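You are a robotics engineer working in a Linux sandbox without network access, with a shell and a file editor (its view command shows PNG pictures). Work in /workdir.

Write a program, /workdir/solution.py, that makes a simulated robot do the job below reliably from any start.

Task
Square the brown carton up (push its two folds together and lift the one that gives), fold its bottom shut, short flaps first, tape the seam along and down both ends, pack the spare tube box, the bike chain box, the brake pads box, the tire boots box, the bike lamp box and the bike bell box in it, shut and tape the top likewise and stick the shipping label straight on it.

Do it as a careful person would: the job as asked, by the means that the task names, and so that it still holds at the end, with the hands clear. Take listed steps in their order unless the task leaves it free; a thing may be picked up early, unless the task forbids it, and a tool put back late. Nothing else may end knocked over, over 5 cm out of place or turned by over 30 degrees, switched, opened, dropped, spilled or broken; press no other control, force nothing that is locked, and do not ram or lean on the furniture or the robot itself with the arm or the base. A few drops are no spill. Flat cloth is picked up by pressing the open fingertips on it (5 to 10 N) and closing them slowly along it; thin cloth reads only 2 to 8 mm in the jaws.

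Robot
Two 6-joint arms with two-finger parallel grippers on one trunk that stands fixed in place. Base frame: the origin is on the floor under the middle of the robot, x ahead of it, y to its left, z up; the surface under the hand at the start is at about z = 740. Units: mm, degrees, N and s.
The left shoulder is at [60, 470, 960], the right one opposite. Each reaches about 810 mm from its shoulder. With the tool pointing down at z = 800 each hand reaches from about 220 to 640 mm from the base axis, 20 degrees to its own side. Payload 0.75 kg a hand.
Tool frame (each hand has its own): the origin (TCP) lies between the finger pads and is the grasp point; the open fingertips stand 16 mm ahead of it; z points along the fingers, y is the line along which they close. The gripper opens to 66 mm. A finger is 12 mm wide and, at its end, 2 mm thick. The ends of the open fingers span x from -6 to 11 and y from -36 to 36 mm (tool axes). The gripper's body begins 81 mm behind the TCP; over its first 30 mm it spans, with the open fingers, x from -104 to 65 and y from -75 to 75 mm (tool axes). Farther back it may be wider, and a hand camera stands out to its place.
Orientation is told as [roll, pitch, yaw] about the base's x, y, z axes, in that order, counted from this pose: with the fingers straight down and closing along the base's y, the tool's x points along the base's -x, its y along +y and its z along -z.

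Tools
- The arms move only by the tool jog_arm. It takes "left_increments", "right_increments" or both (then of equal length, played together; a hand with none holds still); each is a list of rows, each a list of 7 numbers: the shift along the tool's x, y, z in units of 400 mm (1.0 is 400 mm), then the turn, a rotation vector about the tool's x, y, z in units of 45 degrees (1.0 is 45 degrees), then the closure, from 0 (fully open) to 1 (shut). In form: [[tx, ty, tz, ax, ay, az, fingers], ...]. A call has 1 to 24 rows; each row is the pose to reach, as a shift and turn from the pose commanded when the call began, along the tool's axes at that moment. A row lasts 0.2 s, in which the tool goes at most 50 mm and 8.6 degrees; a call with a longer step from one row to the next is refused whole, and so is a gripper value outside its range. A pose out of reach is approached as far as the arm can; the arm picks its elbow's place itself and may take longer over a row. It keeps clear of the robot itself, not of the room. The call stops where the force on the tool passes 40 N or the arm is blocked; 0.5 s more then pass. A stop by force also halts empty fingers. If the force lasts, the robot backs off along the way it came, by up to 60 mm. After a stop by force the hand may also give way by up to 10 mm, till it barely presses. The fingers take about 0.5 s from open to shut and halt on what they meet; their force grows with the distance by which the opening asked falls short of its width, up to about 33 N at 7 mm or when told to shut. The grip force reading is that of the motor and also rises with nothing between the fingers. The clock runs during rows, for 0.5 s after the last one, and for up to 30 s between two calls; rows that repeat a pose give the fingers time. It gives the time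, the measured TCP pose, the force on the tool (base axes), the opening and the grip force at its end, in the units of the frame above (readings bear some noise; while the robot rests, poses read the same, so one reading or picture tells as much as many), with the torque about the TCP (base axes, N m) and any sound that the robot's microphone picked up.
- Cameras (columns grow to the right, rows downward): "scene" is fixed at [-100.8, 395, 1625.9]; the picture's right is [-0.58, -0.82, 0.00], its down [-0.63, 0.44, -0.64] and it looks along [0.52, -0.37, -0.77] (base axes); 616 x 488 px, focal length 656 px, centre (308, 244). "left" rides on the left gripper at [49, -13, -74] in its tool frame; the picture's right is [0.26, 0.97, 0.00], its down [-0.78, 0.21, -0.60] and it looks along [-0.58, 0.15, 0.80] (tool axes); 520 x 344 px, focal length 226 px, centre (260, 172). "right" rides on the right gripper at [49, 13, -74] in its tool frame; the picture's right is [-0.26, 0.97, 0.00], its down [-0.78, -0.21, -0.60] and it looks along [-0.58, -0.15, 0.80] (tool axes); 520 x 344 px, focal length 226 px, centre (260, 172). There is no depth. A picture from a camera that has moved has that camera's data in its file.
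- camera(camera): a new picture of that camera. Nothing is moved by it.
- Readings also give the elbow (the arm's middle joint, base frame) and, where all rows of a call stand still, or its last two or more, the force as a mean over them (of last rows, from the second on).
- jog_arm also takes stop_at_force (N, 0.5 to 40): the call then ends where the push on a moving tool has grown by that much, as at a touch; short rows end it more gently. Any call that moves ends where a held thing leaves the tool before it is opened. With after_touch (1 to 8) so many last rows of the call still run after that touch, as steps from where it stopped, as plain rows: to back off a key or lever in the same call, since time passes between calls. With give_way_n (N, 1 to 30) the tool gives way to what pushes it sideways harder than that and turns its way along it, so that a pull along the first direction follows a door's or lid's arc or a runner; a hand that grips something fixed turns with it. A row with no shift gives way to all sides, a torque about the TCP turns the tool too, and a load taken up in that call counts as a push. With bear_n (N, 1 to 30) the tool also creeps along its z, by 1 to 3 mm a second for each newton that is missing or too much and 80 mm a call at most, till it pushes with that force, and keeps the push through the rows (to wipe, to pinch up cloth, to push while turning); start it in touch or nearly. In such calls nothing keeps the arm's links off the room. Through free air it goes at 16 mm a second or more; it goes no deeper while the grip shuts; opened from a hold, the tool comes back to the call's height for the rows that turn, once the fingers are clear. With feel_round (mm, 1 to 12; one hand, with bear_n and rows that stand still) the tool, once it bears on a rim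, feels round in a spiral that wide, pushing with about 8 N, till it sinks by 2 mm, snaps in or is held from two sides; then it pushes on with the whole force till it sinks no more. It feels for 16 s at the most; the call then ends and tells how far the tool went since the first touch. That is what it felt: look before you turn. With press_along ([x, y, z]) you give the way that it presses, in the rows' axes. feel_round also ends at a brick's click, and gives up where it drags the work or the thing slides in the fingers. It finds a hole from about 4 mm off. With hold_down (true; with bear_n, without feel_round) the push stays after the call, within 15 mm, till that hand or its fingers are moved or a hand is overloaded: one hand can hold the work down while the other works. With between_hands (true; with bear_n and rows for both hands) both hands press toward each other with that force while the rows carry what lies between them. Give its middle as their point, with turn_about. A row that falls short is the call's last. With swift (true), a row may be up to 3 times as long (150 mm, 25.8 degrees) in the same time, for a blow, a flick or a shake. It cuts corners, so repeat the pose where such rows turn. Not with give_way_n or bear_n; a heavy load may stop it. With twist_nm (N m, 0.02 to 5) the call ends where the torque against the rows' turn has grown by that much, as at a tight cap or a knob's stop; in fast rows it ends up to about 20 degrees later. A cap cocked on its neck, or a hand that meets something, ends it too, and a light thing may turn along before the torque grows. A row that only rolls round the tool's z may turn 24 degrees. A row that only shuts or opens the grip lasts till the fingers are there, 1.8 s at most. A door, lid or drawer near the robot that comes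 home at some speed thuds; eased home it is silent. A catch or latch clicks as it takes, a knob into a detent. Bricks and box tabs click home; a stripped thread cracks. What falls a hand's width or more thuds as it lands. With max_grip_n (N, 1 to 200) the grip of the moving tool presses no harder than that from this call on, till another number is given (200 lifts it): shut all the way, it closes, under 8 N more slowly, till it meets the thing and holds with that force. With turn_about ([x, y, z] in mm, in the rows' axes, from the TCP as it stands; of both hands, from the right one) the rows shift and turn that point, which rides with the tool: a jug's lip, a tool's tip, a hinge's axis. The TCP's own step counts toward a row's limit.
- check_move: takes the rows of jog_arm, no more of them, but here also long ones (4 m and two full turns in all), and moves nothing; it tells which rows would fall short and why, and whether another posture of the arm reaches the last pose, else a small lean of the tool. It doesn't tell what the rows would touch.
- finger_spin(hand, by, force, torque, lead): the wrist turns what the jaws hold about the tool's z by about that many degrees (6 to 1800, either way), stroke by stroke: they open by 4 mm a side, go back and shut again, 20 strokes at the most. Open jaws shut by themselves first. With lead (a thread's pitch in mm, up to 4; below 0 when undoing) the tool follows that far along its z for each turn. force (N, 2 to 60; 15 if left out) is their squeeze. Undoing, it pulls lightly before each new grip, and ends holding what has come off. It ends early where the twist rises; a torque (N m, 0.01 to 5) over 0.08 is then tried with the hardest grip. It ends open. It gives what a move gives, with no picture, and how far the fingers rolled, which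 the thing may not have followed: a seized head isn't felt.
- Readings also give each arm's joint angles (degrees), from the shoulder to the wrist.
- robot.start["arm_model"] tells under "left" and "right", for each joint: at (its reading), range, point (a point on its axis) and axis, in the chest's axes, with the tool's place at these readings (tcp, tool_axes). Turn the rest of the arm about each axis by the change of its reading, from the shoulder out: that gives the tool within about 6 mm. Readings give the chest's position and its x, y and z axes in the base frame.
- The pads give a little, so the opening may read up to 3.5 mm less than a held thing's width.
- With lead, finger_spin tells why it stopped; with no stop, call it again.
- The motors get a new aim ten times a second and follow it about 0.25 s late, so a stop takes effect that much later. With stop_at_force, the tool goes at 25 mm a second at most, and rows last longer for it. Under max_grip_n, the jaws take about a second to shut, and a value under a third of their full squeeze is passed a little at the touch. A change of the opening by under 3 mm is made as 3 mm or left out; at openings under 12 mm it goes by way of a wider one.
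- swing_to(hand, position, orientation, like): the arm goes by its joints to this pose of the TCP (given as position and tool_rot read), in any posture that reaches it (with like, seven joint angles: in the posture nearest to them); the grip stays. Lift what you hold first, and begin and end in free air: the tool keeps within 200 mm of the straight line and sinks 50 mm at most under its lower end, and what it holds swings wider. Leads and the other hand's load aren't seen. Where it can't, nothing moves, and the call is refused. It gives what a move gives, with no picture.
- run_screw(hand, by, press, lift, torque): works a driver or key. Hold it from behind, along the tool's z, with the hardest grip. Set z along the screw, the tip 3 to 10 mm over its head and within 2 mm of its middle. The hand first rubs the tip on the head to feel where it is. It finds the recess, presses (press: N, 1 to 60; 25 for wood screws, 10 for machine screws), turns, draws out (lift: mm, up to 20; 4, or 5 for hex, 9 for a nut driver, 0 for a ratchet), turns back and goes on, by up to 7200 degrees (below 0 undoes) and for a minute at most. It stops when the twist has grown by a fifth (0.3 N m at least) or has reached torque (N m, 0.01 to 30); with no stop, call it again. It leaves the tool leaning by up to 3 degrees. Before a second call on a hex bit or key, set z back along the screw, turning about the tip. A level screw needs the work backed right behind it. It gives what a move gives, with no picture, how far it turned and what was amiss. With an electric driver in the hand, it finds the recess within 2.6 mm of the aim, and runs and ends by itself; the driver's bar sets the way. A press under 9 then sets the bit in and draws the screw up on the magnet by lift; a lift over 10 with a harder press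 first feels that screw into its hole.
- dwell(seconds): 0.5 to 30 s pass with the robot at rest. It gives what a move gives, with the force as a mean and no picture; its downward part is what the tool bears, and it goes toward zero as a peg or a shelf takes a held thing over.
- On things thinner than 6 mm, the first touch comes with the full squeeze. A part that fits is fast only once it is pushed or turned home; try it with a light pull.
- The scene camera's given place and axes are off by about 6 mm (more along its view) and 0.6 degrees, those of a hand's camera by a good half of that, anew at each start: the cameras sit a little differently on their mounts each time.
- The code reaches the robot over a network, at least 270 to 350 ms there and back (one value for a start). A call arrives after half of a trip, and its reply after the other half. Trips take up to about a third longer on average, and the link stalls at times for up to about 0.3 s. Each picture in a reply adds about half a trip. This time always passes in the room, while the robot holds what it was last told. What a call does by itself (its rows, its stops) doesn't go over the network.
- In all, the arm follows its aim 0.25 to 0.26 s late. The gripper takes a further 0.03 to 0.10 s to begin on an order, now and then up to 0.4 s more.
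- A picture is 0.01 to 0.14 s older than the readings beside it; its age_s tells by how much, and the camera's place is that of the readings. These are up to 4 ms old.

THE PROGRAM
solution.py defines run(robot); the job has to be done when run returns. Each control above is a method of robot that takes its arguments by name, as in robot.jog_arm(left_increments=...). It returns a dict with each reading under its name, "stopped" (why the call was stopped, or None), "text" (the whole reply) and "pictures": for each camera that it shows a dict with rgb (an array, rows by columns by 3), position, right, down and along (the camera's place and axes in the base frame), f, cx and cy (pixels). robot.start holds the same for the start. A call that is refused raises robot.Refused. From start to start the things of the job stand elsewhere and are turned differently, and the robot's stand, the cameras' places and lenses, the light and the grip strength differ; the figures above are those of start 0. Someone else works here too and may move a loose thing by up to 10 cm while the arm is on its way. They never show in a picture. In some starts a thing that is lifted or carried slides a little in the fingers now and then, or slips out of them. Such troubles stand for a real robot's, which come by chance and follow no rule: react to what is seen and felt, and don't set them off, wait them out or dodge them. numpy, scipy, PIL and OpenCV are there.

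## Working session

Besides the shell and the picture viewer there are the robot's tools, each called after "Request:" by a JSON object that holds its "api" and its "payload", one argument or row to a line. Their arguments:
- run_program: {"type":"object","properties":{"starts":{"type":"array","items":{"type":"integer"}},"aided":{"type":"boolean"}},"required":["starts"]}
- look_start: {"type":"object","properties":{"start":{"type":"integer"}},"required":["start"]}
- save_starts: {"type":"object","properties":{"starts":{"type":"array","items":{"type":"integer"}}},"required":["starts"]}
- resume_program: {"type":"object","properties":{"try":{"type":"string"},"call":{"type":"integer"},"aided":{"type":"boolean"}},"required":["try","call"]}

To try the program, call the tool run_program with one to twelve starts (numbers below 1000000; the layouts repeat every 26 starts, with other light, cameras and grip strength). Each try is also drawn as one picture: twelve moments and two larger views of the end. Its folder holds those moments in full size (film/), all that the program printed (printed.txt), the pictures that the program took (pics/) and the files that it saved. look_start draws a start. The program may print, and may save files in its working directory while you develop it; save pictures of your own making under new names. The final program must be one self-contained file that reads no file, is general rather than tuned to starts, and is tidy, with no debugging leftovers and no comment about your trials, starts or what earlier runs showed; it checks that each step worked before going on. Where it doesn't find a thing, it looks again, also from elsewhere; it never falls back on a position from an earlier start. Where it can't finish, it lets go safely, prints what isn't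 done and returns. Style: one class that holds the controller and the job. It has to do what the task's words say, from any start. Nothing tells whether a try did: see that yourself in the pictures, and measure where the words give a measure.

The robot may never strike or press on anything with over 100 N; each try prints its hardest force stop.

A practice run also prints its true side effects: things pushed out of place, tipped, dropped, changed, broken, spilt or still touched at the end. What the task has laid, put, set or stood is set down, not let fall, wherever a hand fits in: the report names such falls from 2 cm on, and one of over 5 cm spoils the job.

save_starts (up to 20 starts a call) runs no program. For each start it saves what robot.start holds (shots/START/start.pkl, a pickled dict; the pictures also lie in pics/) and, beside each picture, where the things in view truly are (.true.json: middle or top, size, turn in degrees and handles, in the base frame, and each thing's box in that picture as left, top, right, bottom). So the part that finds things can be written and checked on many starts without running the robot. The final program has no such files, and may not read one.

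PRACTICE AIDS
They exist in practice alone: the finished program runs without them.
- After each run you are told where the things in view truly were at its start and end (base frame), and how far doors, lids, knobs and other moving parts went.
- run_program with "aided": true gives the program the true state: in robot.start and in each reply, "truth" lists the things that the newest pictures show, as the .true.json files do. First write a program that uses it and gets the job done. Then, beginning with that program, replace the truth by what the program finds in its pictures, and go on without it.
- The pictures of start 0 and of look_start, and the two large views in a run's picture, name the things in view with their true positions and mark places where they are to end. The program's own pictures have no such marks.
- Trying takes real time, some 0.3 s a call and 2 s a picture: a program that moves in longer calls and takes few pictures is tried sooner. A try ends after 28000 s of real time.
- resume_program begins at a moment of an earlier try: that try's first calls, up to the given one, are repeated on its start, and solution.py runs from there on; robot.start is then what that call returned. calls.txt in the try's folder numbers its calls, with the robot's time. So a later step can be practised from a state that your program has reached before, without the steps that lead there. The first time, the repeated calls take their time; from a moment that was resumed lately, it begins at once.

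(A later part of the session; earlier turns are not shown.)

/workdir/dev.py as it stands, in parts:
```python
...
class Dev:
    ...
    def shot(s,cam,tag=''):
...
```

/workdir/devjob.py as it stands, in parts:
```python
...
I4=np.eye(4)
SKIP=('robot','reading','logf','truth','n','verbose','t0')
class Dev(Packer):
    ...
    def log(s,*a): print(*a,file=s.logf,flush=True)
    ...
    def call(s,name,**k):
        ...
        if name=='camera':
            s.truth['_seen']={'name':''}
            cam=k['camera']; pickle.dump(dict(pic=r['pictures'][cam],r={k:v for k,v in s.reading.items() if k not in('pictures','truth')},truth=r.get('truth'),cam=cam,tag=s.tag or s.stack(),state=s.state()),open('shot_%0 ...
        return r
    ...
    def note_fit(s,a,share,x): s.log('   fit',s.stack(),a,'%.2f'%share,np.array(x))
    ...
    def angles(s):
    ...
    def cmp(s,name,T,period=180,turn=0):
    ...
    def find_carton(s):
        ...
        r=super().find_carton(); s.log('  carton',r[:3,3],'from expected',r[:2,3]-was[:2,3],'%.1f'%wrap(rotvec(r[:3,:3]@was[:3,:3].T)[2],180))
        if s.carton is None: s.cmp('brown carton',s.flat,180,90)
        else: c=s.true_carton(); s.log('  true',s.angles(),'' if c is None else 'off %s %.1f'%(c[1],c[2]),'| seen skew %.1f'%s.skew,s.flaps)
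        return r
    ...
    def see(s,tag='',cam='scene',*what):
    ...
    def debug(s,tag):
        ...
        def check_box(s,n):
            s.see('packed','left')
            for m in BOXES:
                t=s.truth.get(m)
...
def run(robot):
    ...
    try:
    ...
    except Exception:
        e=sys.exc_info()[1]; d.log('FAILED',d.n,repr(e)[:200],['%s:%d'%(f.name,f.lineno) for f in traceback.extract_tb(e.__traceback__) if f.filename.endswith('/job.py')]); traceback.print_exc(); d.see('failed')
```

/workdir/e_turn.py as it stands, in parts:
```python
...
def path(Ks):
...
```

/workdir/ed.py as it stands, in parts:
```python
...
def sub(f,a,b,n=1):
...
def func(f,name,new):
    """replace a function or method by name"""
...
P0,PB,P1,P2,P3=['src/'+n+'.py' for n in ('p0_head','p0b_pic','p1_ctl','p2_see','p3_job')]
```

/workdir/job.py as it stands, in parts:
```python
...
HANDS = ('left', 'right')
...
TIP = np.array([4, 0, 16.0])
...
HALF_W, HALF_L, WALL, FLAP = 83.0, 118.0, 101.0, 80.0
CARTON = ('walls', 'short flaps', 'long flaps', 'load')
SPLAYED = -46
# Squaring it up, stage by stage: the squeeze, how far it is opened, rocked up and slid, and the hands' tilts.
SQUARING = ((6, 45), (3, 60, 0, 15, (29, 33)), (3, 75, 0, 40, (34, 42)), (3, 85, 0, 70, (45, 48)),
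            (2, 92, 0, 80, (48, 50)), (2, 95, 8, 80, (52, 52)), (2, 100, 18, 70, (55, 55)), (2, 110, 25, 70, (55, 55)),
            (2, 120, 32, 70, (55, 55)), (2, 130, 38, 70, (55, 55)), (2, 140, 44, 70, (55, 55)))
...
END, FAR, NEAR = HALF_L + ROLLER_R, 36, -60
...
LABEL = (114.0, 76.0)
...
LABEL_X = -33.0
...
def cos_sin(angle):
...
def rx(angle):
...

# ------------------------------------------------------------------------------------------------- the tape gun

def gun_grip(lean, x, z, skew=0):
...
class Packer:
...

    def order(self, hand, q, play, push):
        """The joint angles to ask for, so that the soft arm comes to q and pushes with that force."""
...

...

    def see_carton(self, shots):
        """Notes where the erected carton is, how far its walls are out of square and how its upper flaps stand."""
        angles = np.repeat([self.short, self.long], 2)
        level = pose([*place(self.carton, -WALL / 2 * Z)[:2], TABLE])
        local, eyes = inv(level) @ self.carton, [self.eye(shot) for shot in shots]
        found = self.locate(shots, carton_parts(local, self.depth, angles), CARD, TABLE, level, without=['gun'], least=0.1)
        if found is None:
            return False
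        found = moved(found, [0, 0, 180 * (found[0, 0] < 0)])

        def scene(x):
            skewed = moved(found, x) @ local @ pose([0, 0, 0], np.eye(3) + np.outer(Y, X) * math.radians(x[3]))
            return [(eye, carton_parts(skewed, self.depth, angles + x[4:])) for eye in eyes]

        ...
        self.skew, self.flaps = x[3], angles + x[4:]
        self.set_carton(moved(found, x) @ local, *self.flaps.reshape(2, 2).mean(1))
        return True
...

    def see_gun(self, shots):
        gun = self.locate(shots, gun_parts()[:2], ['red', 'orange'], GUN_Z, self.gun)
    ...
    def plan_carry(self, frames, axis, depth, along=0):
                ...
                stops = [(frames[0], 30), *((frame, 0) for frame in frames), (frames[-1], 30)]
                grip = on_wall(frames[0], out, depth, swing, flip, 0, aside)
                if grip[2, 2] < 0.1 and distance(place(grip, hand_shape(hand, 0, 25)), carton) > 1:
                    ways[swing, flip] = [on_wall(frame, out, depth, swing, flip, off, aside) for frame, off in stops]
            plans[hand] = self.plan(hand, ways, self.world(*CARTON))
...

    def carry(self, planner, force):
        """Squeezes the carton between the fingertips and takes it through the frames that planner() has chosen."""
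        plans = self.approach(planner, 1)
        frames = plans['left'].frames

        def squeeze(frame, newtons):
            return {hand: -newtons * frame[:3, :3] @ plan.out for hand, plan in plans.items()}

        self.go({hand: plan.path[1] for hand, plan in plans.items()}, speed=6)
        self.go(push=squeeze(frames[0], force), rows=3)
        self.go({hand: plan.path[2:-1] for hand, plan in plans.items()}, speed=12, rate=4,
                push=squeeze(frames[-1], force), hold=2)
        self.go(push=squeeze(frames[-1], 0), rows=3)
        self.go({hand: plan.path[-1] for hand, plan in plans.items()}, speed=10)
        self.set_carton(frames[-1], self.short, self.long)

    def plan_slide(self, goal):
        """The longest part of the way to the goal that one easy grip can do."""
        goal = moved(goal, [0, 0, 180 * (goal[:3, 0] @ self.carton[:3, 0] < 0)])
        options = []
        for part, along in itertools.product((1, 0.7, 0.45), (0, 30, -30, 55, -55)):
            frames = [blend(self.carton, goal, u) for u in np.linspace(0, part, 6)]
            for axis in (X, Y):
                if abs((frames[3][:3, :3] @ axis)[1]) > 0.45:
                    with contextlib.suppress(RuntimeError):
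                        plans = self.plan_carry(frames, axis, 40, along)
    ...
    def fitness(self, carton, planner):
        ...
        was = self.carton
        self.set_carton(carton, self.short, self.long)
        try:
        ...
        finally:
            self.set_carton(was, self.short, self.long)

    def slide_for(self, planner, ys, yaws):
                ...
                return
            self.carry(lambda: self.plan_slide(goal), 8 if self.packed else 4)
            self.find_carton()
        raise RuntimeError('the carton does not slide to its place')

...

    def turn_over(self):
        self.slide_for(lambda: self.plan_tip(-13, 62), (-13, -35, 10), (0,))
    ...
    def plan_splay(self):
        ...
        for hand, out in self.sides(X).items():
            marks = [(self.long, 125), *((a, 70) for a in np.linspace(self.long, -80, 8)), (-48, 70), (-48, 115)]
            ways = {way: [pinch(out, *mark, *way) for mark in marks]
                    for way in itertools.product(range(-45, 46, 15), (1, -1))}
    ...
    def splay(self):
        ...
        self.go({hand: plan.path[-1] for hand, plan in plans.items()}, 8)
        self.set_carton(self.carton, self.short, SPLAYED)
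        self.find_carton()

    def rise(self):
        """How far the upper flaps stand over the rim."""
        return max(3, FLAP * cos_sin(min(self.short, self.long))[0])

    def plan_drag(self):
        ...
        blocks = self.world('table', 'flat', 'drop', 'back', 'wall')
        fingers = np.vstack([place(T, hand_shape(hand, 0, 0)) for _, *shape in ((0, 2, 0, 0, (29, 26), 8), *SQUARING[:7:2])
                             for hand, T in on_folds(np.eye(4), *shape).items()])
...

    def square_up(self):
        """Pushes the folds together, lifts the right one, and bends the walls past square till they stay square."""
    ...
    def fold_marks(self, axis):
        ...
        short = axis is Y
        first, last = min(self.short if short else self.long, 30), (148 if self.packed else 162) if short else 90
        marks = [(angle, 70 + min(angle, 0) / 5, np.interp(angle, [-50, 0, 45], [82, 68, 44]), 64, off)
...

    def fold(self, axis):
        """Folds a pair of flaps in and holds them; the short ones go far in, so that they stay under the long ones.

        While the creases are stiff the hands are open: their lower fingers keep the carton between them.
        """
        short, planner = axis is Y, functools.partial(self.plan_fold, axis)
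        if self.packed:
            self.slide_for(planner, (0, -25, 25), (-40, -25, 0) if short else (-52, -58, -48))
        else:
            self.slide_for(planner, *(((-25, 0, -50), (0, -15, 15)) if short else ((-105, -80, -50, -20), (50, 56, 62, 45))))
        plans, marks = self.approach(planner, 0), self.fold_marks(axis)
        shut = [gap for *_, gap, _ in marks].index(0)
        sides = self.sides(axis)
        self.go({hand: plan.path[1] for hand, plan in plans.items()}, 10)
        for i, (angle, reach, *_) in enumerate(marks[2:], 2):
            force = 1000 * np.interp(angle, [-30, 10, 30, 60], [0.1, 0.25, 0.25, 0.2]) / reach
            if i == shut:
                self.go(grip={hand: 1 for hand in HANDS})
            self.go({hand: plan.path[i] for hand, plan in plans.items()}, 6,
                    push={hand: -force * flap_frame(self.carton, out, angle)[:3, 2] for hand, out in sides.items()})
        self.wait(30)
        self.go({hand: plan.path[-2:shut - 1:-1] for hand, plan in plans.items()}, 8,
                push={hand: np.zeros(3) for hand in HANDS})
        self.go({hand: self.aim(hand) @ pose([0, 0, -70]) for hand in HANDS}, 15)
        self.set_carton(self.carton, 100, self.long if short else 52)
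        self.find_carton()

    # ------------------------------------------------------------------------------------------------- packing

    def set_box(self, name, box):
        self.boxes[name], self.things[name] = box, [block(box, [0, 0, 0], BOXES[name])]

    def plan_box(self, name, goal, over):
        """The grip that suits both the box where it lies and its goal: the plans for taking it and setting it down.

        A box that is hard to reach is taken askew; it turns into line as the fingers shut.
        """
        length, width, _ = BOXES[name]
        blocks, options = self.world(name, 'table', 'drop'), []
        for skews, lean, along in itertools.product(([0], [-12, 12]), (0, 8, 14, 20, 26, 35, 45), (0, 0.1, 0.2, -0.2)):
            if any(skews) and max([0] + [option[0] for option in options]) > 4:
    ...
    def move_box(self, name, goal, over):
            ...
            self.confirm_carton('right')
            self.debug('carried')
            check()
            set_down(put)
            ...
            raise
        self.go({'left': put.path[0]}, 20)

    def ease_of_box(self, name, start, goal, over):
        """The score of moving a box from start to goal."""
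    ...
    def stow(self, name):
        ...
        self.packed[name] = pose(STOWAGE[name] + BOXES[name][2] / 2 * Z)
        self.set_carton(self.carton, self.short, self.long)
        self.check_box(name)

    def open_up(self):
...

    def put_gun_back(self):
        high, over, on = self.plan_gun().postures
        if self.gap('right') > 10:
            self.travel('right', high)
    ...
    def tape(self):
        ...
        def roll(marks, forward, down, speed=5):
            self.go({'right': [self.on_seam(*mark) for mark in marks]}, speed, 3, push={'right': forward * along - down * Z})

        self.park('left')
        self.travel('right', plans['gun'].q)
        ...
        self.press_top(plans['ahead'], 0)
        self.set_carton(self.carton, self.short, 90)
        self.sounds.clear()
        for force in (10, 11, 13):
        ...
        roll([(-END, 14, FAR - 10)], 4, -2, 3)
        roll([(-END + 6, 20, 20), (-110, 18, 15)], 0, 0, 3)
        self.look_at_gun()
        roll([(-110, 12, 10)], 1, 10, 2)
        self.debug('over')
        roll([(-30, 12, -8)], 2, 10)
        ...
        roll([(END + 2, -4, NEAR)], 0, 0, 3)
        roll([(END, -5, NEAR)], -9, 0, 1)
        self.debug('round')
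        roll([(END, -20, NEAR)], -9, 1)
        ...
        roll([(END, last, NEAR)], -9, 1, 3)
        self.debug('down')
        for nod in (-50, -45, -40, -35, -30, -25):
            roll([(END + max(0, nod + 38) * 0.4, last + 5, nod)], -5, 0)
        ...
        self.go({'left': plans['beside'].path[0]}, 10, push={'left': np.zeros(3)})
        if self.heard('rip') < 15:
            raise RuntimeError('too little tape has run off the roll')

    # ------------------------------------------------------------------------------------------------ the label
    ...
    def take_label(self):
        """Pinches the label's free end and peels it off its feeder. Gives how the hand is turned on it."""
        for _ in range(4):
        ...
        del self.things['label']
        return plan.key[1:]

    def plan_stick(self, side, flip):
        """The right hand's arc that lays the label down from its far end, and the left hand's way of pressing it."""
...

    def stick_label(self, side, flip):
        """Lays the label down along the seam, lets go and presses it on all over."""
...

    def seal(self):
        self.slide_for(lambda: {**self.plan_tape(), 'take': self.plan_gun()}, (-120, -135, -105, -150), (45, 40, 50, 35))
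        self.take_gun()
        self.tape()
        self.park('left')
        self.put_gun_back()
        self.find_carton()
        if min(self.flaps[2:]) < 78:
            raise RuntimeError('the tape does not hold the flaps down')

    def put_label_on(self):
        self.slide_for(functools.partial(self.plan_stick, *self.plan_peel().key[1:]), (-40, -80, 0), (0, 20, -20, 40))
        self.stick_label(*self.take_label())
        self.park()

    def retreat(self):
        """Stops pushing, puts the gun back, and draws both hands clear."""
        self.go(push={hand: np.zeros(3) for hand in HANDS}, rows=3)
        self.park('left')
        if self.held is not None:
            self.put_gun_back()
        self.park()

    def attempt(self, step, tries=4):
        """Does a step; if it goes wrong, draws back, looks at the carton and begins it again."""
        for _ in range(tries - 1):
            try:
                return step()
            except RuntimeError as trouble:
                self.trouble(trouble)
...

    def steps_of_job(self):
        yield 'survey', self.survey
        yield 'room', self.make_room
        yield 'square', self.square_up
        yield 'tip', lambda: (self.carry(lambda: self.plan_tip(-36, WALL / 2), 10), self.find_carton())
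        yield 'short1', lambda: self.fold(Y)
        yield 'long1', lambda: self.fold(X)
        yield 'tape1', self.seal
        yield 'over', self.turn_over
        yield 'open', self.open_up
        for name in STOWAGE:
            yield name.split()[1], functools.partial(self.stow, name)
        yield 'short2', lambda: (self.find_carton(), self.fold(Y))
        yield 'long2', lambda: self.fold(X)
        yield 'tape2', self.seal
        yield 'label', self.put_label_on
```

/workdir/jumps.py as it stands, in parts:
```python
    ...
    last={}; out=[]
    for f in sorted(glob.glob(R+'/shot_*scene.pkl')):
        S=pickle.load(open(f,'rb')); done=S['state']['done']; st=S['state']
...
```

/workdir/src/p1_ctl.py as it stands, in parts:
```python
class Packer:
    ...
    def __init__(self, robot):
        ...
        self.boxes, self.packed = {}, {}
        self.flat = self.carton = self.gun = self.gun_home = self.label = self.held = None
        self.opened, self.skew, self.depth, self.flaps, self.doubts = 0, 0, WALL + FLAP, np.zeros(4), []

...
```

```bash
cd /workdir && python3 - <<'E'
from ed import *
sub(P1,'''    def order(self''','''    def lag(self, hand):
        return (self.aim(hand) - self.where(hand))[:3, 3]

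    def order(self''')
func(P2,'see_carton','''
    def see_carton(self, shots):
        """Notes where the erected carton is, how far its walls are out of square and how its upper flaps stand."""
        best = self.match_carton(shots, self.carton)
        if self.doubt is not None and best[0] < 0.7:
            best = max(best, self.match_carton(shots, self.doubt), key=lambda match: match[0])
        share, carton, skew, flaps = best
        if share > 0.42:
            self.doubt, self.skew = None, skew
            self.set_carton(carton, flaps)
        return share > 0.42
''')
sub(P1,"self.flaps, self.doubts = 0, 0, WALL + FLAP, np.zeros(4), []","self.flaps = 0, 0, WALL + FLAP, np.zeros(4)")
sub(P1,"self.flat = self.carton = self.gun = self.gun_home = self.label = self.held = None","self.flat = self.carton = self.doubt = self.gun = self.gun_home = self.held = self.label = self.pinch = None")
func(P3,'set_carton','''
    def set_carton(self, carton, flaps=None):
        """Notes the carton's pose and the angles of its upper flaps."""
        self.carton, self.flaps = carton, self.flaps if flaps is None else np.array(flaps, float)
        flaps = [flap_block(carton, out, angle) for out, angle in zip(SIDES, self.flaps)]
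        load = [block(self.inside() @ T, [0, 0, 0], BOXES[name]) for name, T in self.packed.items()]
        self.things.update(zip(CARTON, (wall_blocks(carton, self.depth), flaps[:2], flaps[2:], load)))

    def set_flaps(self, axis, angle):
        self.set_carton(self.carton, np.where(np.dot(SIDES, axis), angle, self.flaps))

    def pair(self, axis):
        """The angles of the two upper flaps that face along this axis."""
        return self.flaps[np.dot(SIDES, axis) != 0]
''')
sub(P3,"grip = on_wall(frames[0], out, depth, swing, flip, 0, aside)","grip = on_wall(frames[0], out, depth, swing, flip, 0, aside, self.skew)")
sub(P3,"ways[swing, flip] = [on_wall(frame, out, depth, swing, flip, off, aside) for frame, off in stops]","ways[swing, flip] = [on_wall(T, out, depth, swing, flip, off, aside, self.skew) for T, off in stops]")
func(P3,'carry','''
    def carry(self, planner, force):
        """Squeezes the carton between the fingertips and takes it through the frames that planner() has chosen."""
        plans = self.approach(planner, 1)
        first, *_, last = plans['left'].frames

        def squeeze(part, frame, newtons, **pace):
            outward = {hand: frame[:3, :3] @ plan.out for hand, plan in plans.items()}
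            self.go({hand: plan.path[part] for hand, plan in plans.items()}, rate=4,
                    push={hand: -newtons * outward[hand] for hand in HANDS}, **pace)
            if sum(self.lag(hand) @ outward[hand] for hand in HANDS) > 20:
                raise RuntimeError('the carton is not between the hands')

        squeeze(1, first, 0, speed=6)
        squeeze(1, first, force, rows=3)
        self.doubt = last
        squeeze(slice(2, -2), last, force, speed=12)
        squeeze(-2, last, force, speed=10, hold=2)
        self.set_carton(last)
        self.doubt = first
        squeeze(-2, last, 0, rows=3)
        squeeze(-1, last, 0, speed=10)
        if self.find_carton()[:3, 2] @ last[:3, 2] < 0.5:
            raise RuntimeError('the carton has not turned with the hands')
''')
sub(P3,"self.set_carton(carton, self.short, self.long)","self.set_carton(carton)")
sub(P3,"self.set_carton(was, self.short, self.long)","self.set_carton(was)")
sub(P3,"""8 if self.packed else 4)
            self.find_carton()
""","""8 if self.packed else 4)
""")
func(P3,'turn_over','''
    def stand_up(self):
        """Tips the lying carton so that its bottom is up."""
        if self.carton[2, 2] < 0.5:
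            self.carry(lambda: self.plan_tip(-36, WALL / 2), 10)

    def turn_over(self):
        """Tips the carton twice more, onto its taped bottom."""
        planner = functools.partial(self.plan_tip, -13, 62)
        if self.carton[2, 2] > 0.5:
            self.slide_for(planner, (-13, -35, 10), (0,))
        while self.carton[2, 2] > -0.5:
            self.carry(planner, 10)
        self.depth, self.skew = WALL + 4, -self.skew
        self.set_carton(self.carton @ pose(-WALL * Z, ry(180)), np.zeros(4))
''')
sub(P3,"""            marks = [(self.long, 125), *((a, 70) for a in np.linspace(self.long, -80, 8)), (-48, 70), (-48, 115)]
""","""            now = self.pair(X)[int(out[0] < 0)]
            marks = [(now, 125), *((angle, 70) for angle in np.linspace(now, -80, 8)), (-48, 70), (-48, 115)]
""")
sub(P3,"""        self.set_carton(self.carton, self.short, SPLAYED)
        self.find_carton()
""","""        self.set_flaps(X, SPLAYED)
        self.find_carton()
        if max(self.pair(X)) > -25:
            raise RuntimeError('the long flaps do not stay open')
""")
sub(P3,"return max(3, FLAP * cos_sin(min(self.short, self.long))[0])","return 3 if min(self.flaps) > 75 else FLAP * cos_sin(np.abs(self.flaps).min())[0]")
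func(P3,'square_up','''
    def push_folds(self):
        """Pushes the folds together, lifts the right one, and bends the walls past square till they stay square."""
        opened = max(2, self.opened)
        tilts = [np.interp(opened, (45, 60, 75, 85), both) for both in ((29, 29, 34, 45), (26, 33, 42, 48))]

        def planner():
            near, last = on_folds(self.flat, opened, 0, 0, tilts, 8), on_folds(self.flat, 90, 0, 70, (47, 55))
            return {hand: self.plan(hand, {0: [shift(near[hand], 70 * Z), near[hand], last[hand]]}, [], least=-10)
                    for hand in HANDS}

        def move(force, *shape):
            goal = on_folds(flat, *shape)
            line = unit(place(goal['left'], TIP) - place(goal['right'], TIP))
            self.go(goal, 8, 3, push={'left': -force * line, 'right': force * line})
            if (self.lag('left') - self.lag('right')) @ line > 14:
                raise RuntimeError('a finger has slipped off its fold')

        self.approach(planner, 1)
        flat, along, near = self.flat, self.flat[:3, 1], on_folds(self.flat, opened, 0, 0, tilts, 8)
        self.opened = opened
        self.go({hand: shift(near[hand], 20 * Z) for hand in HANDS}, 15)
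        self.go(near, 6)
        self.go(on_folds(flat, opened, 0, 0, tilts), 3)
        if opened < 5:
            for force in (8, 13, 17):
                self.go(on_folds(flat, 2), push={'left': -force * along, 'right': force * along}, rows=3)
                self.go(on_folds(flat, 5), rows=3)
            self.go(on_folds(flat, 14), 4)
        for stage in SQUARING:
            if stage[1] > opened:
                move(*stage)
        self.wait(30)
        for angle, rocked, tilt in ((125, 28, 55), (110, 13, 55), (100, 4, 51), (90, 0, 47), (75, 0, 47)):
            move(0, angle, rocked, 70, (tilt, 55))
        self.set_flat(shift(flat, -70 * along), 90)
        self.go({'left': [shift(self.aim('left'), 12 * along), shift(self.aim('left'), 30 * along + 100 * Z)],
                 'right': shift(self.aim('right'), -25 * along + 40 * Z)}, 12)

    def square_up(self):
        if self.opened < 78:
            if not self.opened:
                self.make_room()
            self.push_folds()
            self.find_carton()
        if self.opened < 78:
            raise RuntimeError('the carton does not stay square')
        del self.things['flat']
        self.skew = 90 - self.opened
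        self.set_carton(self.flat @ pose([-WALL / 2, -80 * cos_sin(self.opened)[0], HALF_W], axes(-X, Z)))
''')
sub(P0,"SQUARING = ((6, 45),","SQUARING = ((8, 25), (6, 45),")
sub(P3,"*SQUARING[:7:2])","*SQUARING[1:8:2])")
sub(P3,"min(self.short if short else self.long, 30)","min(*self.pair(axis), 30)")
func(P3,'fold','''
    def fold(self, axis):
        """Folds a pair of flaps in and holds them; the short ones go far in, so that they stay under the long ones.

        While the creases are stiff the hands are open: their lower fingers keep the carton between them.
        """
        short, planner = axis is Y, functools.partial(self.plan_fold, axis)

        def bear(i, more=0):
            angle, reach, *_ = marks[i]
            force = more + (1000 if short else 1550) * np.interp(angle, [-30, 10, 30, 60], [0.1, 0.25, 0.25, 0.2]) / reach
            inward = {hand: -flap_frame(self.carton, out, angle)[:3, 2] for hand, out in self.sides(axis).items()}
            self.go({hand: plan.path[i] for hand, plan in plans.items()}, 6, push={hand: force * inward[hand] for hand in HANDS})
            return max(self.lag(hand) @ inward[hand] for hand in HANDS) < 10

        if self.packed:
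            self.slide_for(planner, (0, -25, 25), (-40, -25, 0) if short else (-52, -58, -48))
        else:
            self.slide_for(planner, *(((-25, 0, -50), (0, -15, 15)) if short else ((-105, -80, -50, -20), (50, 56, 62, 45))))
        plans, marks = self.approach(planner, 0), self.fold_marks(axis)
        self.go({hand: plan.path[1] for hand, plan in plans.items()}, 10)
        for i in range(2, len(marks)):
            if marks[i][3] < marks[i - 1][3]:
                if not any(bear(i - 1, more) for more in (0, 2, 4, 6)):
                    raise RuntimeError('a flap does not give')
                self.go(grip={hand: 1 for hand in HANDS})
            bear(i)
        self.wait(30)
        self.set_flaps(axis, TUCKED if short else FOLDED)
        self.go({hand: [T for T, mark in zip(plan.path, marks) if not mark[3]][-2::-1] for hand, plan in plans.items()}, 8,
                push={hand: np.zeros(3) for hand in HANDS})
        self.go({hand: self.aim(hand) @ pose([0, 0, -70]) for hand in HANDS}, 15)
        self.find_carton()
        if min(self.pair(axis)) < (78 if short else 38):
            raise RuntimeError('a flap does not stay folded')

    def shut(self):
        """Folds the short flaps in, then the long ones over them."""
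        if min(self.pair(Y)) < 78:
            if max(self.pair(X)) > 14:
                self.slide_for(self.plan_splay, (0, 25, -25), (-50, 50))
                self.splay()
            self.fold(Y)
        self.fold(X)
''')
sub(P3,"""        self.go({'left': put.path[0]}, 20)

""","""        self.go({'left': shift(put.path[1], 60 * Z)}, 20)
        arrived = self.shows_box(self.shoot('left'), name, goal)
        self.go({'left': put.path[0]}, 20)
        if not arrived:
            raise RuntimeError(f'the {name} is not where it was set down')

""")
sub(P3,"""        self.set_carton(self.carton, self.short, self.long)
        self.check_box(name)
""","""        self.set_carton(self.carton)
        self.check_box(name)
""")
sub(P3,"            self.debug('carried')\n","")
sub(P2,'''    def see_gun(self''','''    def shows_box(self, shot, name, box):
        """Whether the box's colour lies where the box should."""
        mask = covered(shot, self.eye(shot), corners([block(box, [0, 0, 0], BOXES[name])]), 0) & ~shot.hidden
        self.note_fit('shows', painted(shot, [BOX_PAINTS[name]])[mask].sum() / (mask.sum() + 1), [mask.sum()])
        return painted(shot, [BOX_PAINTS[name]])[mask].sum() > mask.sum() / 10

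    def see_gun(self''')
sub(P3,"""    def put_gun_back(self):
""","""    def put_gun_back(self):
        self.gun = self.gun_home
""")
sub(P3,"        self.set_carton(self.carton, self.short, 90)\n","        self.set_flaps(X, 90)\n")
sub(P3,"""speed, 3, push={'right': forward * along - down * Z})
""","""speed, 3, push={'right': forward * along - down * Z})
            self.feel_gun()
""")
sub(P3,"""        roll([(-END + 6, 20, 20), (-110, 18, 15)], 0, 0, 3)
        self.look_at_gun()
        roll([(-110, 12, 10)], 1, 10, 2)
""","""        roll([(-END + 6, 20, 20), (-106, 18, 15)], 0, 0, 3)
        self.look_at_gun()
        roll([(-102, 12, 8)], 2, 10, 2)
""")
sub(P3,"""        roll([(END, -5, NEAR)], -9, 0, 1)
""","""        laid = self.heard('rip')
        roll([(END, -5, NEAR)], -9, 0, 1)
""")
sub(P3,"""        self.debug('down')
""","""        whole = not self.heard('snap')
""")
sub(P3,"""        if self.heard('rip') < 15:
            raise RuntimeError('too little tape has run off the roll')
""","""        if not (whole and self.heard('rip') > laid > 11):
            raise RuntimeError('the tape has not run off the roll all the way')
""")
import re
s=open(P3).read(); s=re.sub(r" +self\.debug\('(far up|over|mid|hold|edge|round)'\)\n","",s); open(P3,'w').write(s)
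sub(P3,'peels it off its feeder. Gives how the hand is turned on it."""','peels it off its feeder."""')
sub(P3,"""        return plan.key[1:]
""","""        self.pinch = label_grip(*plan.key[1:])
        self.arms['right'].cargo = place(inv(self.pinch), np.vstack(label_parts() + label_parts(10, 6)))
""")
sub(P0,"""# ------------------------------------------------------------------------------------------------- the tape gun
""",'''def label_grip(side, flip):
    """The hand that pinches the label, turned aside by that angle, in the frame of the hanging label."""
    return tip_at(np.zeros(3), rx(-30) @ rz(side) @ chisel(Y, 90, flip))


# ------------------------------------------------------------------------------------------------- the tape gun
''')
func(P3,'plan_stick','''
    def plan_stick(self, pinch):
        """The right hand's arc that lays the label down from its far end, and the left hand's way of pressing it."""
        spot, blocks = self.seam() @ pose([LABEL_X, 0, 0]), self.world(*CARTON)
        arc = [spot @ pose(LABEL[0] / 2 * Y - 101 * rx(-angle) @ Y) @ pinch for angle in (40, 30, 20, 12, 5)]
        ways = {(yaw, flip): [spot @ touching(y * Y, Z, chisel(rz(yaw) @ -Y, 47, flip), off)
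                              for y, off in ((44, 50), (44, 0), (-44, 0))]
                for yaw in (-30, -15, 0, 15, 30) for flip in (1, -1)}
        return {'left': self.plan('left', ways, blocks), 'right': self.plan('right', {0: [shift(arc[0], 50 * Z), *arc]}, blocks)}
''')
func(P3,'stick_label','''
    def lay_label(self):
        """Brings the label over the carton, turns it into line with the seam and lays it down."""
        arm = self.arms['right']
        self.travel('right', self.plan_stick(self.pinch)['right'].q)
        hanging = self.look_at_label(self.where('right') @ inv(self.pinch))
        if hanging is None:
            arm.cargo = None
            raise RuntimeError('the label is not in the fingers')
        self.pinch = inv(hanging) @ self.where('right')
        self.confirm_carton('left')
        plans = self.plan_stick(self.pinch)
        self.travel('right', plans['right'].q)
        self.go({'right': plans['right'].path[1]}, 5)
        arm.cargo = None
        self.go({'right': plans['right'].path[2:]}, 3)
        return plans['left']

    def press_label(self, plan):
        """Holds the label down while the right hand lets go of it, and presses it on all over."""
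        spot, held = self.seam() @ pose([LABEL_X, 0, 0]), self.aim('right')
        dabs = [(0, 44), (0, 22), (0, 0), (0, -22), (0, -44), (26, -44), (-26, -44), (-26, 0), (26, 0), (26, 44), (-26, 44)]
        self.set_grip(1, 'left')
        self.travel('left', plan.q)
        for i, (x, y) in enumerate(dabs):
            on = touching(place(spot, [x, y, 0]), Z, plan.path[0][:3, :3])
            self.go({'left': shift(on, 14 * Z)}, 12)
            self.go({'left': on}, 4)
            self.go(push={'left': -9 * Z}, rows=3, hold=2)
            if i == 0:
                self.go(grip={'right': 0.85}, hold=4)
                self.go({'right': [shift(held, -30 * spot[:3, 1]), shift(held, -70 * spot[:3, 1] + 30 * Z)]}, 4)
                self.park('right')
            self.go({'left': shift(on, 14 * Z)}, 5, push={'left': np.zeros(3)})
        self.go({'left': shift(on, 60 * Z)}, 12)

    def check_label(self):
        shots = self.watch()
        self.find('carton', self.see_carton, 'left', shots)
        spot = self.seam() @ pose([LABEL_X, 0, 0], rz(90))
        label, _ = self.locate(shots, corners([block(np.eye(4), [0, 0, 0], [*LABEL, 0.4])]), ['white'], spot[2, 3], spot)
        self.note_fit('stuck', _, [yaw_of(label) - yaw_of(spot), *(label - spot)[:2, 3]] if _ else [0])
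        if label is None or abs(wrap(yaw_of(label) - yaw_of(spot), 180)) > 6 or norm((label - spot)[:2, 3]) > 25:
            raise RuntimeError('the label does not lie straight on the carton')
''')
func(P3,'seal','''
    def seal(self):
        self.slide_for(lambda: {**self.plan_tape(), 'take': self.plan_gun()}, (-120, -135, -105, -150), (45, 40, 50, 35))
        self.take_gun()
        self.tape()
        self.park('left')
        self.put_gun_back()
        self.find_carton()
        if min(self.pair(X)) < 78:
            raise RuntimeError('the tape does not hold the flaps down')
        self.set_carton(self.carton, [TUCKED, TUCKED, 90, 90])

    def tidy_gun(self):
        """Makes sure that the tape gun lies where it was found."""
        for _ in range(3):
            self.find('tape gun', self.see_gun, 'right', self.watch())
            if alike(self.gun, self.gun_home, 35, 23):
                return
            self.take_gun()
            self.put_gun_back()
        raise RuntimeError('the tape gun is not back in its place')
''')
func(P3,'put_label_on','''
    def stick_label(self):
        if self.arms['right'].cargo is None:
            pinch = label_grip(*self.plan_peel().key[1:])
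            self.slide_for(lambda: self.plan_stick(pinch), (-40, -80, 0), (0, 20, -20, 40))
            self.take_label()
        self.press_label(self.lay_label())
''')
func(P3,'retreat','''
    def retreat(self):
        """Stops pushing, lets go of the carton, puts the gun back, and draws both hands clear."""
        self.go(push={hand: np.zeros(3) for hand in HANDS}, rows=3)
        for hand, arm in self.arms.items():
            if arm.cargo is None and self.room(hand, arm.q, self.world()) < 40:
                self.set_grip(min(arm.grip, 0.85), hand)
                with contextlib.suppress(RuntimeError):
                    self.bend(hand, nudged(hand, arm.q, 45 * Z - 55 * self.aim(hand)[:3, 2]), 10)
        self.park('left')
        if self.held is not None:
            self.put_gun_back()
        self.park()
''')
func(P3,'steps_of_job','''
    def steps_of_job(self):
        yield 'survey', self.survey
        yield 'square', self.square_up
        yield 'tip', self.stand_up
        yield 'shut1', self.shut
        yield 'tape1', self.seal
        yield 'over', self.turn_over
        yield 'open', self.open_up
        for name in STOWAGE:
            yield name.split()[1], functools.partial(self.stow, name)
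        yield 'look', self.find_carton
        yield 'shut2', self.shut
        yield 'tape2', self.seal
        yield 'label', self.stick_label
        yield 'gun', self.tidy_gun
        yield 'check', self.check_label
''')
sub('devjob.py',"traceback.print_exc(); ","")
sub('devjob.py',"        if s.carton is None: s.cmp('brown carton',s.flat,180,90)\n","        if s.carton is None: s.cmp('brown carton',s.flat,180,90); s.log('  opened %.1f'%s.opened,s.angles())\n")
sub('devjob.py',"            s.see('packed','left')\n","            s.truth=s.last_truth\n")
sub('devjob.py',"            s.truth['_seen']={'name':''}\n","            s.truth['_seen']={'name':''}; s.last_truth=s.truth\n")
sub('devjob.py',"SKIP=('robot',","SKIP=('last_truth','robot',")
E
./build.sh; grep -n 'self.short\|self.long\|debug' job.py | head; cat build.sh; cat mock2.py | head -50
```

```text
#!/bin/bash
cd /workdir; cat src/p0_head.py src/p0b_pic.py src/p1_ctl.py src/p2_see.py src/p3_job.py > job.py; python3 -m pyflakes job.py 2>/dev/null; python3 -c "import job"
# offline planning of the whole job on surveyed layouts
import sys,pickle,time,traceback
from job import *
class M(Packer):
    def __init__(s,st):
        class R: Refused=KeyError; start=pickle.load(open('/workdir/shots/21/start.pkl','rb'))
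        super().__init__(R); L=pickle.load(open(f'/workdir/lay/{st}.pkl','rb')); off=L.pop('off'); s.__dict__.update(L); s.n=0; s.notes=[]; s.station=max(400,s.edge+100)
        for h in HANDS: a=s.arms[h]; a.offset=off[h]; a.q=WATCH.copy(); a.sent=forward(h,a.q)
    def call(s,name,**k): s.n+=1; return {'stopped':None}
    def where(s,h): return s.aim(h)
    def gap(s,h): return s.w if s.arms[h].grip==1 and s.w and h==s.wh else 66*(1-s.arms[h].grip)
    w=0
    def move_box(s,n,*a): s.w,s.wh=BOXES[n][1],'left'; super().move_box(n,*a); s.w=0
    def seal(s,*a): s.w,s.wh=22,'right'; super().seal(*a); s.w=0
    def bring_nearer(s,n): s.notes.append('NEAR'); super().bring_nearer(n)
    def hover(s,*a): r=super().hover(*a); s.notes.append('%d/%d'%(r[0].score,r[1].score)); return r
    def approach(s,*a): r=super().approach(*a); s.notes.append('%s %d/%d'%(sys._getframe(1).f_code.co_name[:2],r['left'].score,r['right'].score)); return r
    def slide_for(s,planner,*a):
        super().slide_for(planner,*a); s.notes.append('@%d,%d,%d=%d'%(*s.carton[:2,3],wrap(yaw_of(s.carton),180),s.fitness(s.carton,planner)))
    def take_label(s): r=super().take_label(); s.notes.append(str(r)); return r
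    def carton_stays(s): return True
    def nothing(s,*a,**k): return True
    heard=lambda s,w:20
    flaps=[90]*4
    survey=shoot=find=debug=note_fit=look_at_gun=check_box=nothing
if __name__=='__main__':
  for st in sys.argv[1:]:
    s=M(st); t=time.time(); out=[]
    try:
        for name,step in s.steps_of_job(): s.notes.append('|'+name); step()
    except RuntimeError as e: s.notes.append('FAIL %s in %s'%(e,[f.name for f in traceback.extract_tb(e.__traceback__)][-4:]))
    print(st,'%ds %d calls'%(time.time()-t,s.n),*s.notes[1:],flush=True)
```

```bash
cd /workdir && python3 - <<'E'
from ed import *
sub(P3,"self.skew = 90 - self.opened","self.skew = self.opened - 90")
sub('mock2.py',"""    heard=lambda s,w:20
    flaps=[90]*4
    survey=shoot=find=debug=note_fit=look_at_gun=check_box=nothing""","""    def heard(s,w): s.k=getattr(s,'k',20)+1; return s.k*(w=='rip')
    def look_at_label(s,h): return h
    def survey(s): s.gun_home=s.gun
    shoot=find=debug=note_fit=look_at_gun=check_box=shows_box=check_label=nothing""")
sub('mock2.py',"    def take_label(s): r=super().take_label(); s.notes.append(str(r)); return r\n","")
E
./build.sh; cat > t23.py <<'E'
from rep import *
def triples(run):
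    F=sorted(glob.glob(f'/workdir/runs/{run}/shot_*.pkl')); n=lambda f:int(f.split('shot_')[1][:4])
    for i in range(len(F)-2):
        if F[i].endswith('left.pkl') and F[i+2].endswith('scene.pkl') and n(F[i+2])==n(F[i])+2: yield n(F[i]),F[i:i+3]
if __name__=='__main__':
 for run in sys.argv[1:]:
  print(run)
  for n,F in triples(run):
    s,a=reload(F[0]); shots=[a,s.load(F[1]),s.load(F[2])]
    if s.carton is None: continue
    s.doubt=None; t=time.time(); s.flaps=np.repeat([s.short,s.long],2)*1.; was=s.flaps
    if s.done[-1]=='room':
        s.set_flat(shift(s.flat,-70*s.flat[:3,1]),90); r=s.see_flat(shots); print(n,'sleeve',r,s.fits[-1],'%.1f'%s.opened,place(s.flat,[-50.5,-80*cos_sin(s.opened)[0],83]),'%.1fs'%(time.time()-t)); t=time.time(); s.things.pop('flat')
    r=s.see_carton(shots)
    if np.abs(s.flaps-was).max()>9 or not r or s.done[-1]=='room': print(n,s.done[-1],r,s.fits[-1],s.carton[:3,3],was,s.flaps,Dev.angles(s),'%.1fs'%(time.time()-t))
E
(python3 t23.py 073_start1 073_start21 > o1.txt 2>&1 &) ; python3 t23.py 073_start2 073_start7 2>&1 | cut -c1-220 | head -20; sleep 5; cut -c1-220 o1.txt | head -24
```

```text
073_start2
152 sleeve True ('card', 0.69) 91.4 [360.2 -38.4 823. ] 0.9s
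152 room True ('card', 0.75) [359.7 -39.  823. ] [0. 0. 0. 0.] [-0.4  0.8  2.9  1.1] kbf=0 kw=89 lbf=0 rbf=0 rtf=0 rw=90 0.2s
073_start7
166 sleeve True ('card', 0.69) 87.7 [426. -43. 823.] 0.8s
166 room True ('card', 0.68) [424.5 -43.1 823. ] [0. 0. 0. 0.] [0.5 0.5 0.2 1.9] kbf=0 kw=93 lbf=0 rbf=0 rtf=0 rw=86 0.3s
339 short1 True ('card', 0.53) [ 407.1 -161.3  921. ] [100. 100.  52.  52.] [100.  100.    7.1  55.1] kbf=6 kw=92 fbf=53 ftf=1 lbf=100 lw=87 rbf=100 rw=87 0.8s
354 long1 True ('card', 0.53) [ 407.3 -160.9  921. ] [100.  100.   31.8  31.8] [100.  100.    7.4  55.1] kbf=6 kw=92 fbf=53 ftf=1 lbf=100 lw=87 rbf=100 rw=87 0.8s
373 long1 True ('card', 0.69) [ 441.  -104.5  921. ] [100.  100.   29.9  29.9] [100.  100.    6.3  53.2] kbf=6 fbf=53 ftf=0 lbf=100 lw=87 rbf=100 rw=87 0.7s
428 long1 True ('card', 0.55) [457.4 -56.3 921. ] [100. 100.  90.  90.] [100.  100.    4.1  51.7] kbf=5 fbf=53 ftf=0 lbf=100 lw=87 rbf=100 rtf=0 rw=87 0.7s
443 long1 True ('card', 0.56) [457.1 -56.2 921. ] [100.  100.   72.1  72.1] [100.  100.    3.5  52. ] fbf=53 ftf=0 lbf=100 lw=87 rbf=100 rtf=0 rw=87 0.7s
462 long1 True ('card', 0.66) [ 440.8 -105.3  921. ] [100.  100.   66.1  66.1] [100.  100.    5.   53.5] kbf=5 fbf=53 ftf=0 lbf=100 lw=87 rbf=100 rw=87 0.2s
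518 long1 True ('card', 0.54) [458.6 -54.9 921. ] [100. 100.  90.  90.] [100.  100.    4.1  51.6] kbf=5 fbf=53 ftf=0 lbf=100 lw=87 rbf=100 rtf=0 rw=87 0.8s
533 long1 True ('card', 0.58) [458.7 -54.8 921. ] [100.  100.   71.9  71.9] [100.  100.    4.5  51.4] fbf=53 ftf=0 lbf=100 lw=87 rbf=100 rtf=0 rw=87 0.7s
553 long1 True ('card', 0.67) [ 441.8 -119.7  921. ] [100. 100.  67.  67.] [100.  100.    5.6  53.8] kbf=5 fbf=53 ftf=0 lbf=100 lw=87 rbf=100 rw=87 0.2s
073_start1
118 sleeve True ('card', 0.77) 82.5 [295.3 -79.7 823. ] 0.7s
118 room True ('card', 0.77) [294.3 -78.6 823. ] [0. 0. 0. 0.] [0.5 0.3 0.  0.4] kbf=0 ktf=0 kw=98 rbf=0 rtf=0 rw=81 0.6s
296 long1 True ('card', 0.67) [416. -60. 921.] [100. 100.  90.  90.] [100.  100.   52.4  55.3] kbf=53 fbf=53 lbf=100 lw=89 rbf=97 rw=89 0.7s
902 long2 True ('card', 0.65) [ 404.6 -114.1  844. ] [100. 100.  90.  90.] [100.  100.   64.4  43.1] ktf=42 ftf=53 ltf=88 lw=88 rtf=90 0.7s
073_start21
138 sleeve True ('card', 0.75) 85.0 [346.3 -52.1 823. ] 0.8s
138 room True ('card', 0.77) [346.  -51.8 823. ] [0. 0. 0. 0.] [-0.5  0.   2.3 -0.5] kbf=0 ktf=0 kw=95 lbf=0 rbf=0 rtf=0 rw=84 0.2s
210 square False ('card', 0.12) [400. -36. 921.] [-0.5 -0.5  3.2  3.2] [-0.5 -0.5  3.2  3.2] kbf=0 kw=86 lbf=0 lw=93 rbf=0 rw=93 0.8s
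230 tip False ('card', 0.29) [435.6  21.7 921. ] [  8.3   8.3 -12.4 -12.4] [  8.3   8.3 -12.4 -12.4] kbf=0 kw=86 lbf=0 lw=93 rbf=0 rw=93 0.8s
267 tip False ('card', 0.29) [437.   21.9 921. ] [100. 100. -21. -21.] [100. 100. -21. -21.] kbf=0 kw=88 lbf=0 lw=91 rbf=0 rw=91 0.7s
299 short1 False ('card', 0.29) [435.1  21.8 921. ] [100.  100.  -20.2 -20.2] [100.  100.  -20.2 -20.2] kbf=0 kw=88 lbf=0 lw=91 rbf=0 rw=91 0.8s
335 short1 False ('card', 0.29) [ 400. -105.  921.] [100.  100.  -17.6 -17.6] [100.  100.  -17.6 -17.6] kbf=0 ktf=0 kw=91 lbf=0 rbf=0 rw=88 0.7s
351 short1 False ('card', 0.29) [401.2 -99.1 921. ] [100.  100.  -10.8 -10.8] [100.  100.  -10.8 -10.8] kbf=0 ktf=0 kw=91 lbf=0 rbf=0 rw=88 0.9s
382 short1 False ('card', 0.3) [401.2 -98.9 921. ] [100. 100.  52.  52.] [100. 100.  52.  52.] kbf=0 ktf=0 kw=91 lbf=0 rbf=0 rw=88 0.8s
441 long1 False ('card', 0.26) [401.5 -98.5 921. ] [100. 100.  90.  90.] [100. 100.  90.  90.] kbf=0 ktf=0 kw=91 fbf=0 lbf=0 rbf=0 rw=88 0.7s
472 long1 False ('card', 0.25) [ 397.9 -102.   921. ] [100.  100.   88.5  88.5] [100.  100.   88.5  88.5] kbf=0 ktf=0 kw=91 rbf=0 rtf=9 rw=88 0.8s
489 long1 False ('card', 0.25) [ 397.9 -102.   921. ] [100.  100.   88.5  88.5] [100.  100.   88.5  88.5] kbf=0 ktf=0 kw=91 fbf=0 lbf=0 rbf=0 rw=88 0.7s
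513 long1 False ('card', 0.26) [400.8 -99.1 921. ] [100.  100.   88.9  88.9] [100.  100.   88.9  88.9] kbf=0 ktf=0 kw=91 rbf=0 rtf=9 rw=88 0.6s
```

```bash
cd /workdir && ls | head -80 && wc -l src/*.py job.py devjob.py && cat cfg.json && cat solution.py | head -20
```

```text
__pycache__
body.pkl
build.sh
cal.pkl
calfit.py
calfit2.py
cfg.json
ctl.py
dev.py
devjob.py
devjob_old.py
e_cal.py
e_flap.py
e_gun.py
e_hold.py
e_long.py
e_sag.py
e_shape.py
e_sq.py
e_sq2.py
e_sq3.py
e_sq4.py
e_tape.py
e_tape2.py
e_turn.py
e_yaw.py
ed.py
geo.py
job.py
jumps.py
kin.py
lag.py
last.sh
lay
mock.py
mock2.py
mont.py
o1.txt
ortho.py
pics
rep.py
runs
s_gun.py
s_mock.py
s_tape.py
s_views.py
s_views2.py
s_views3.py
sagfit.py
sh.py
shots
solution.py
src
src_073
start0
stiff.py
sum.sh
t1.py
t10.py
t11.py
t12.py
t13.py
t14.py
t15.py
t16.py
t17.py
t18.py
t19.py
t2.py
t20.py
t21.py
t22.py
t23.py
t3.py
t4.py
t5.py
t6.py
t7.py
t8.py
   402 src/p0_head.py
   195 src/p0b_pic.py
   272 src/p1_ctl.py
   328 src/p2_see.py
   779 src/p3_job.py
  1976 job.py
   107 devjob.py
  4059 total
{"tries":3}
import sys; sys.path.insert(0,"/workdir")
from devjob import run
```

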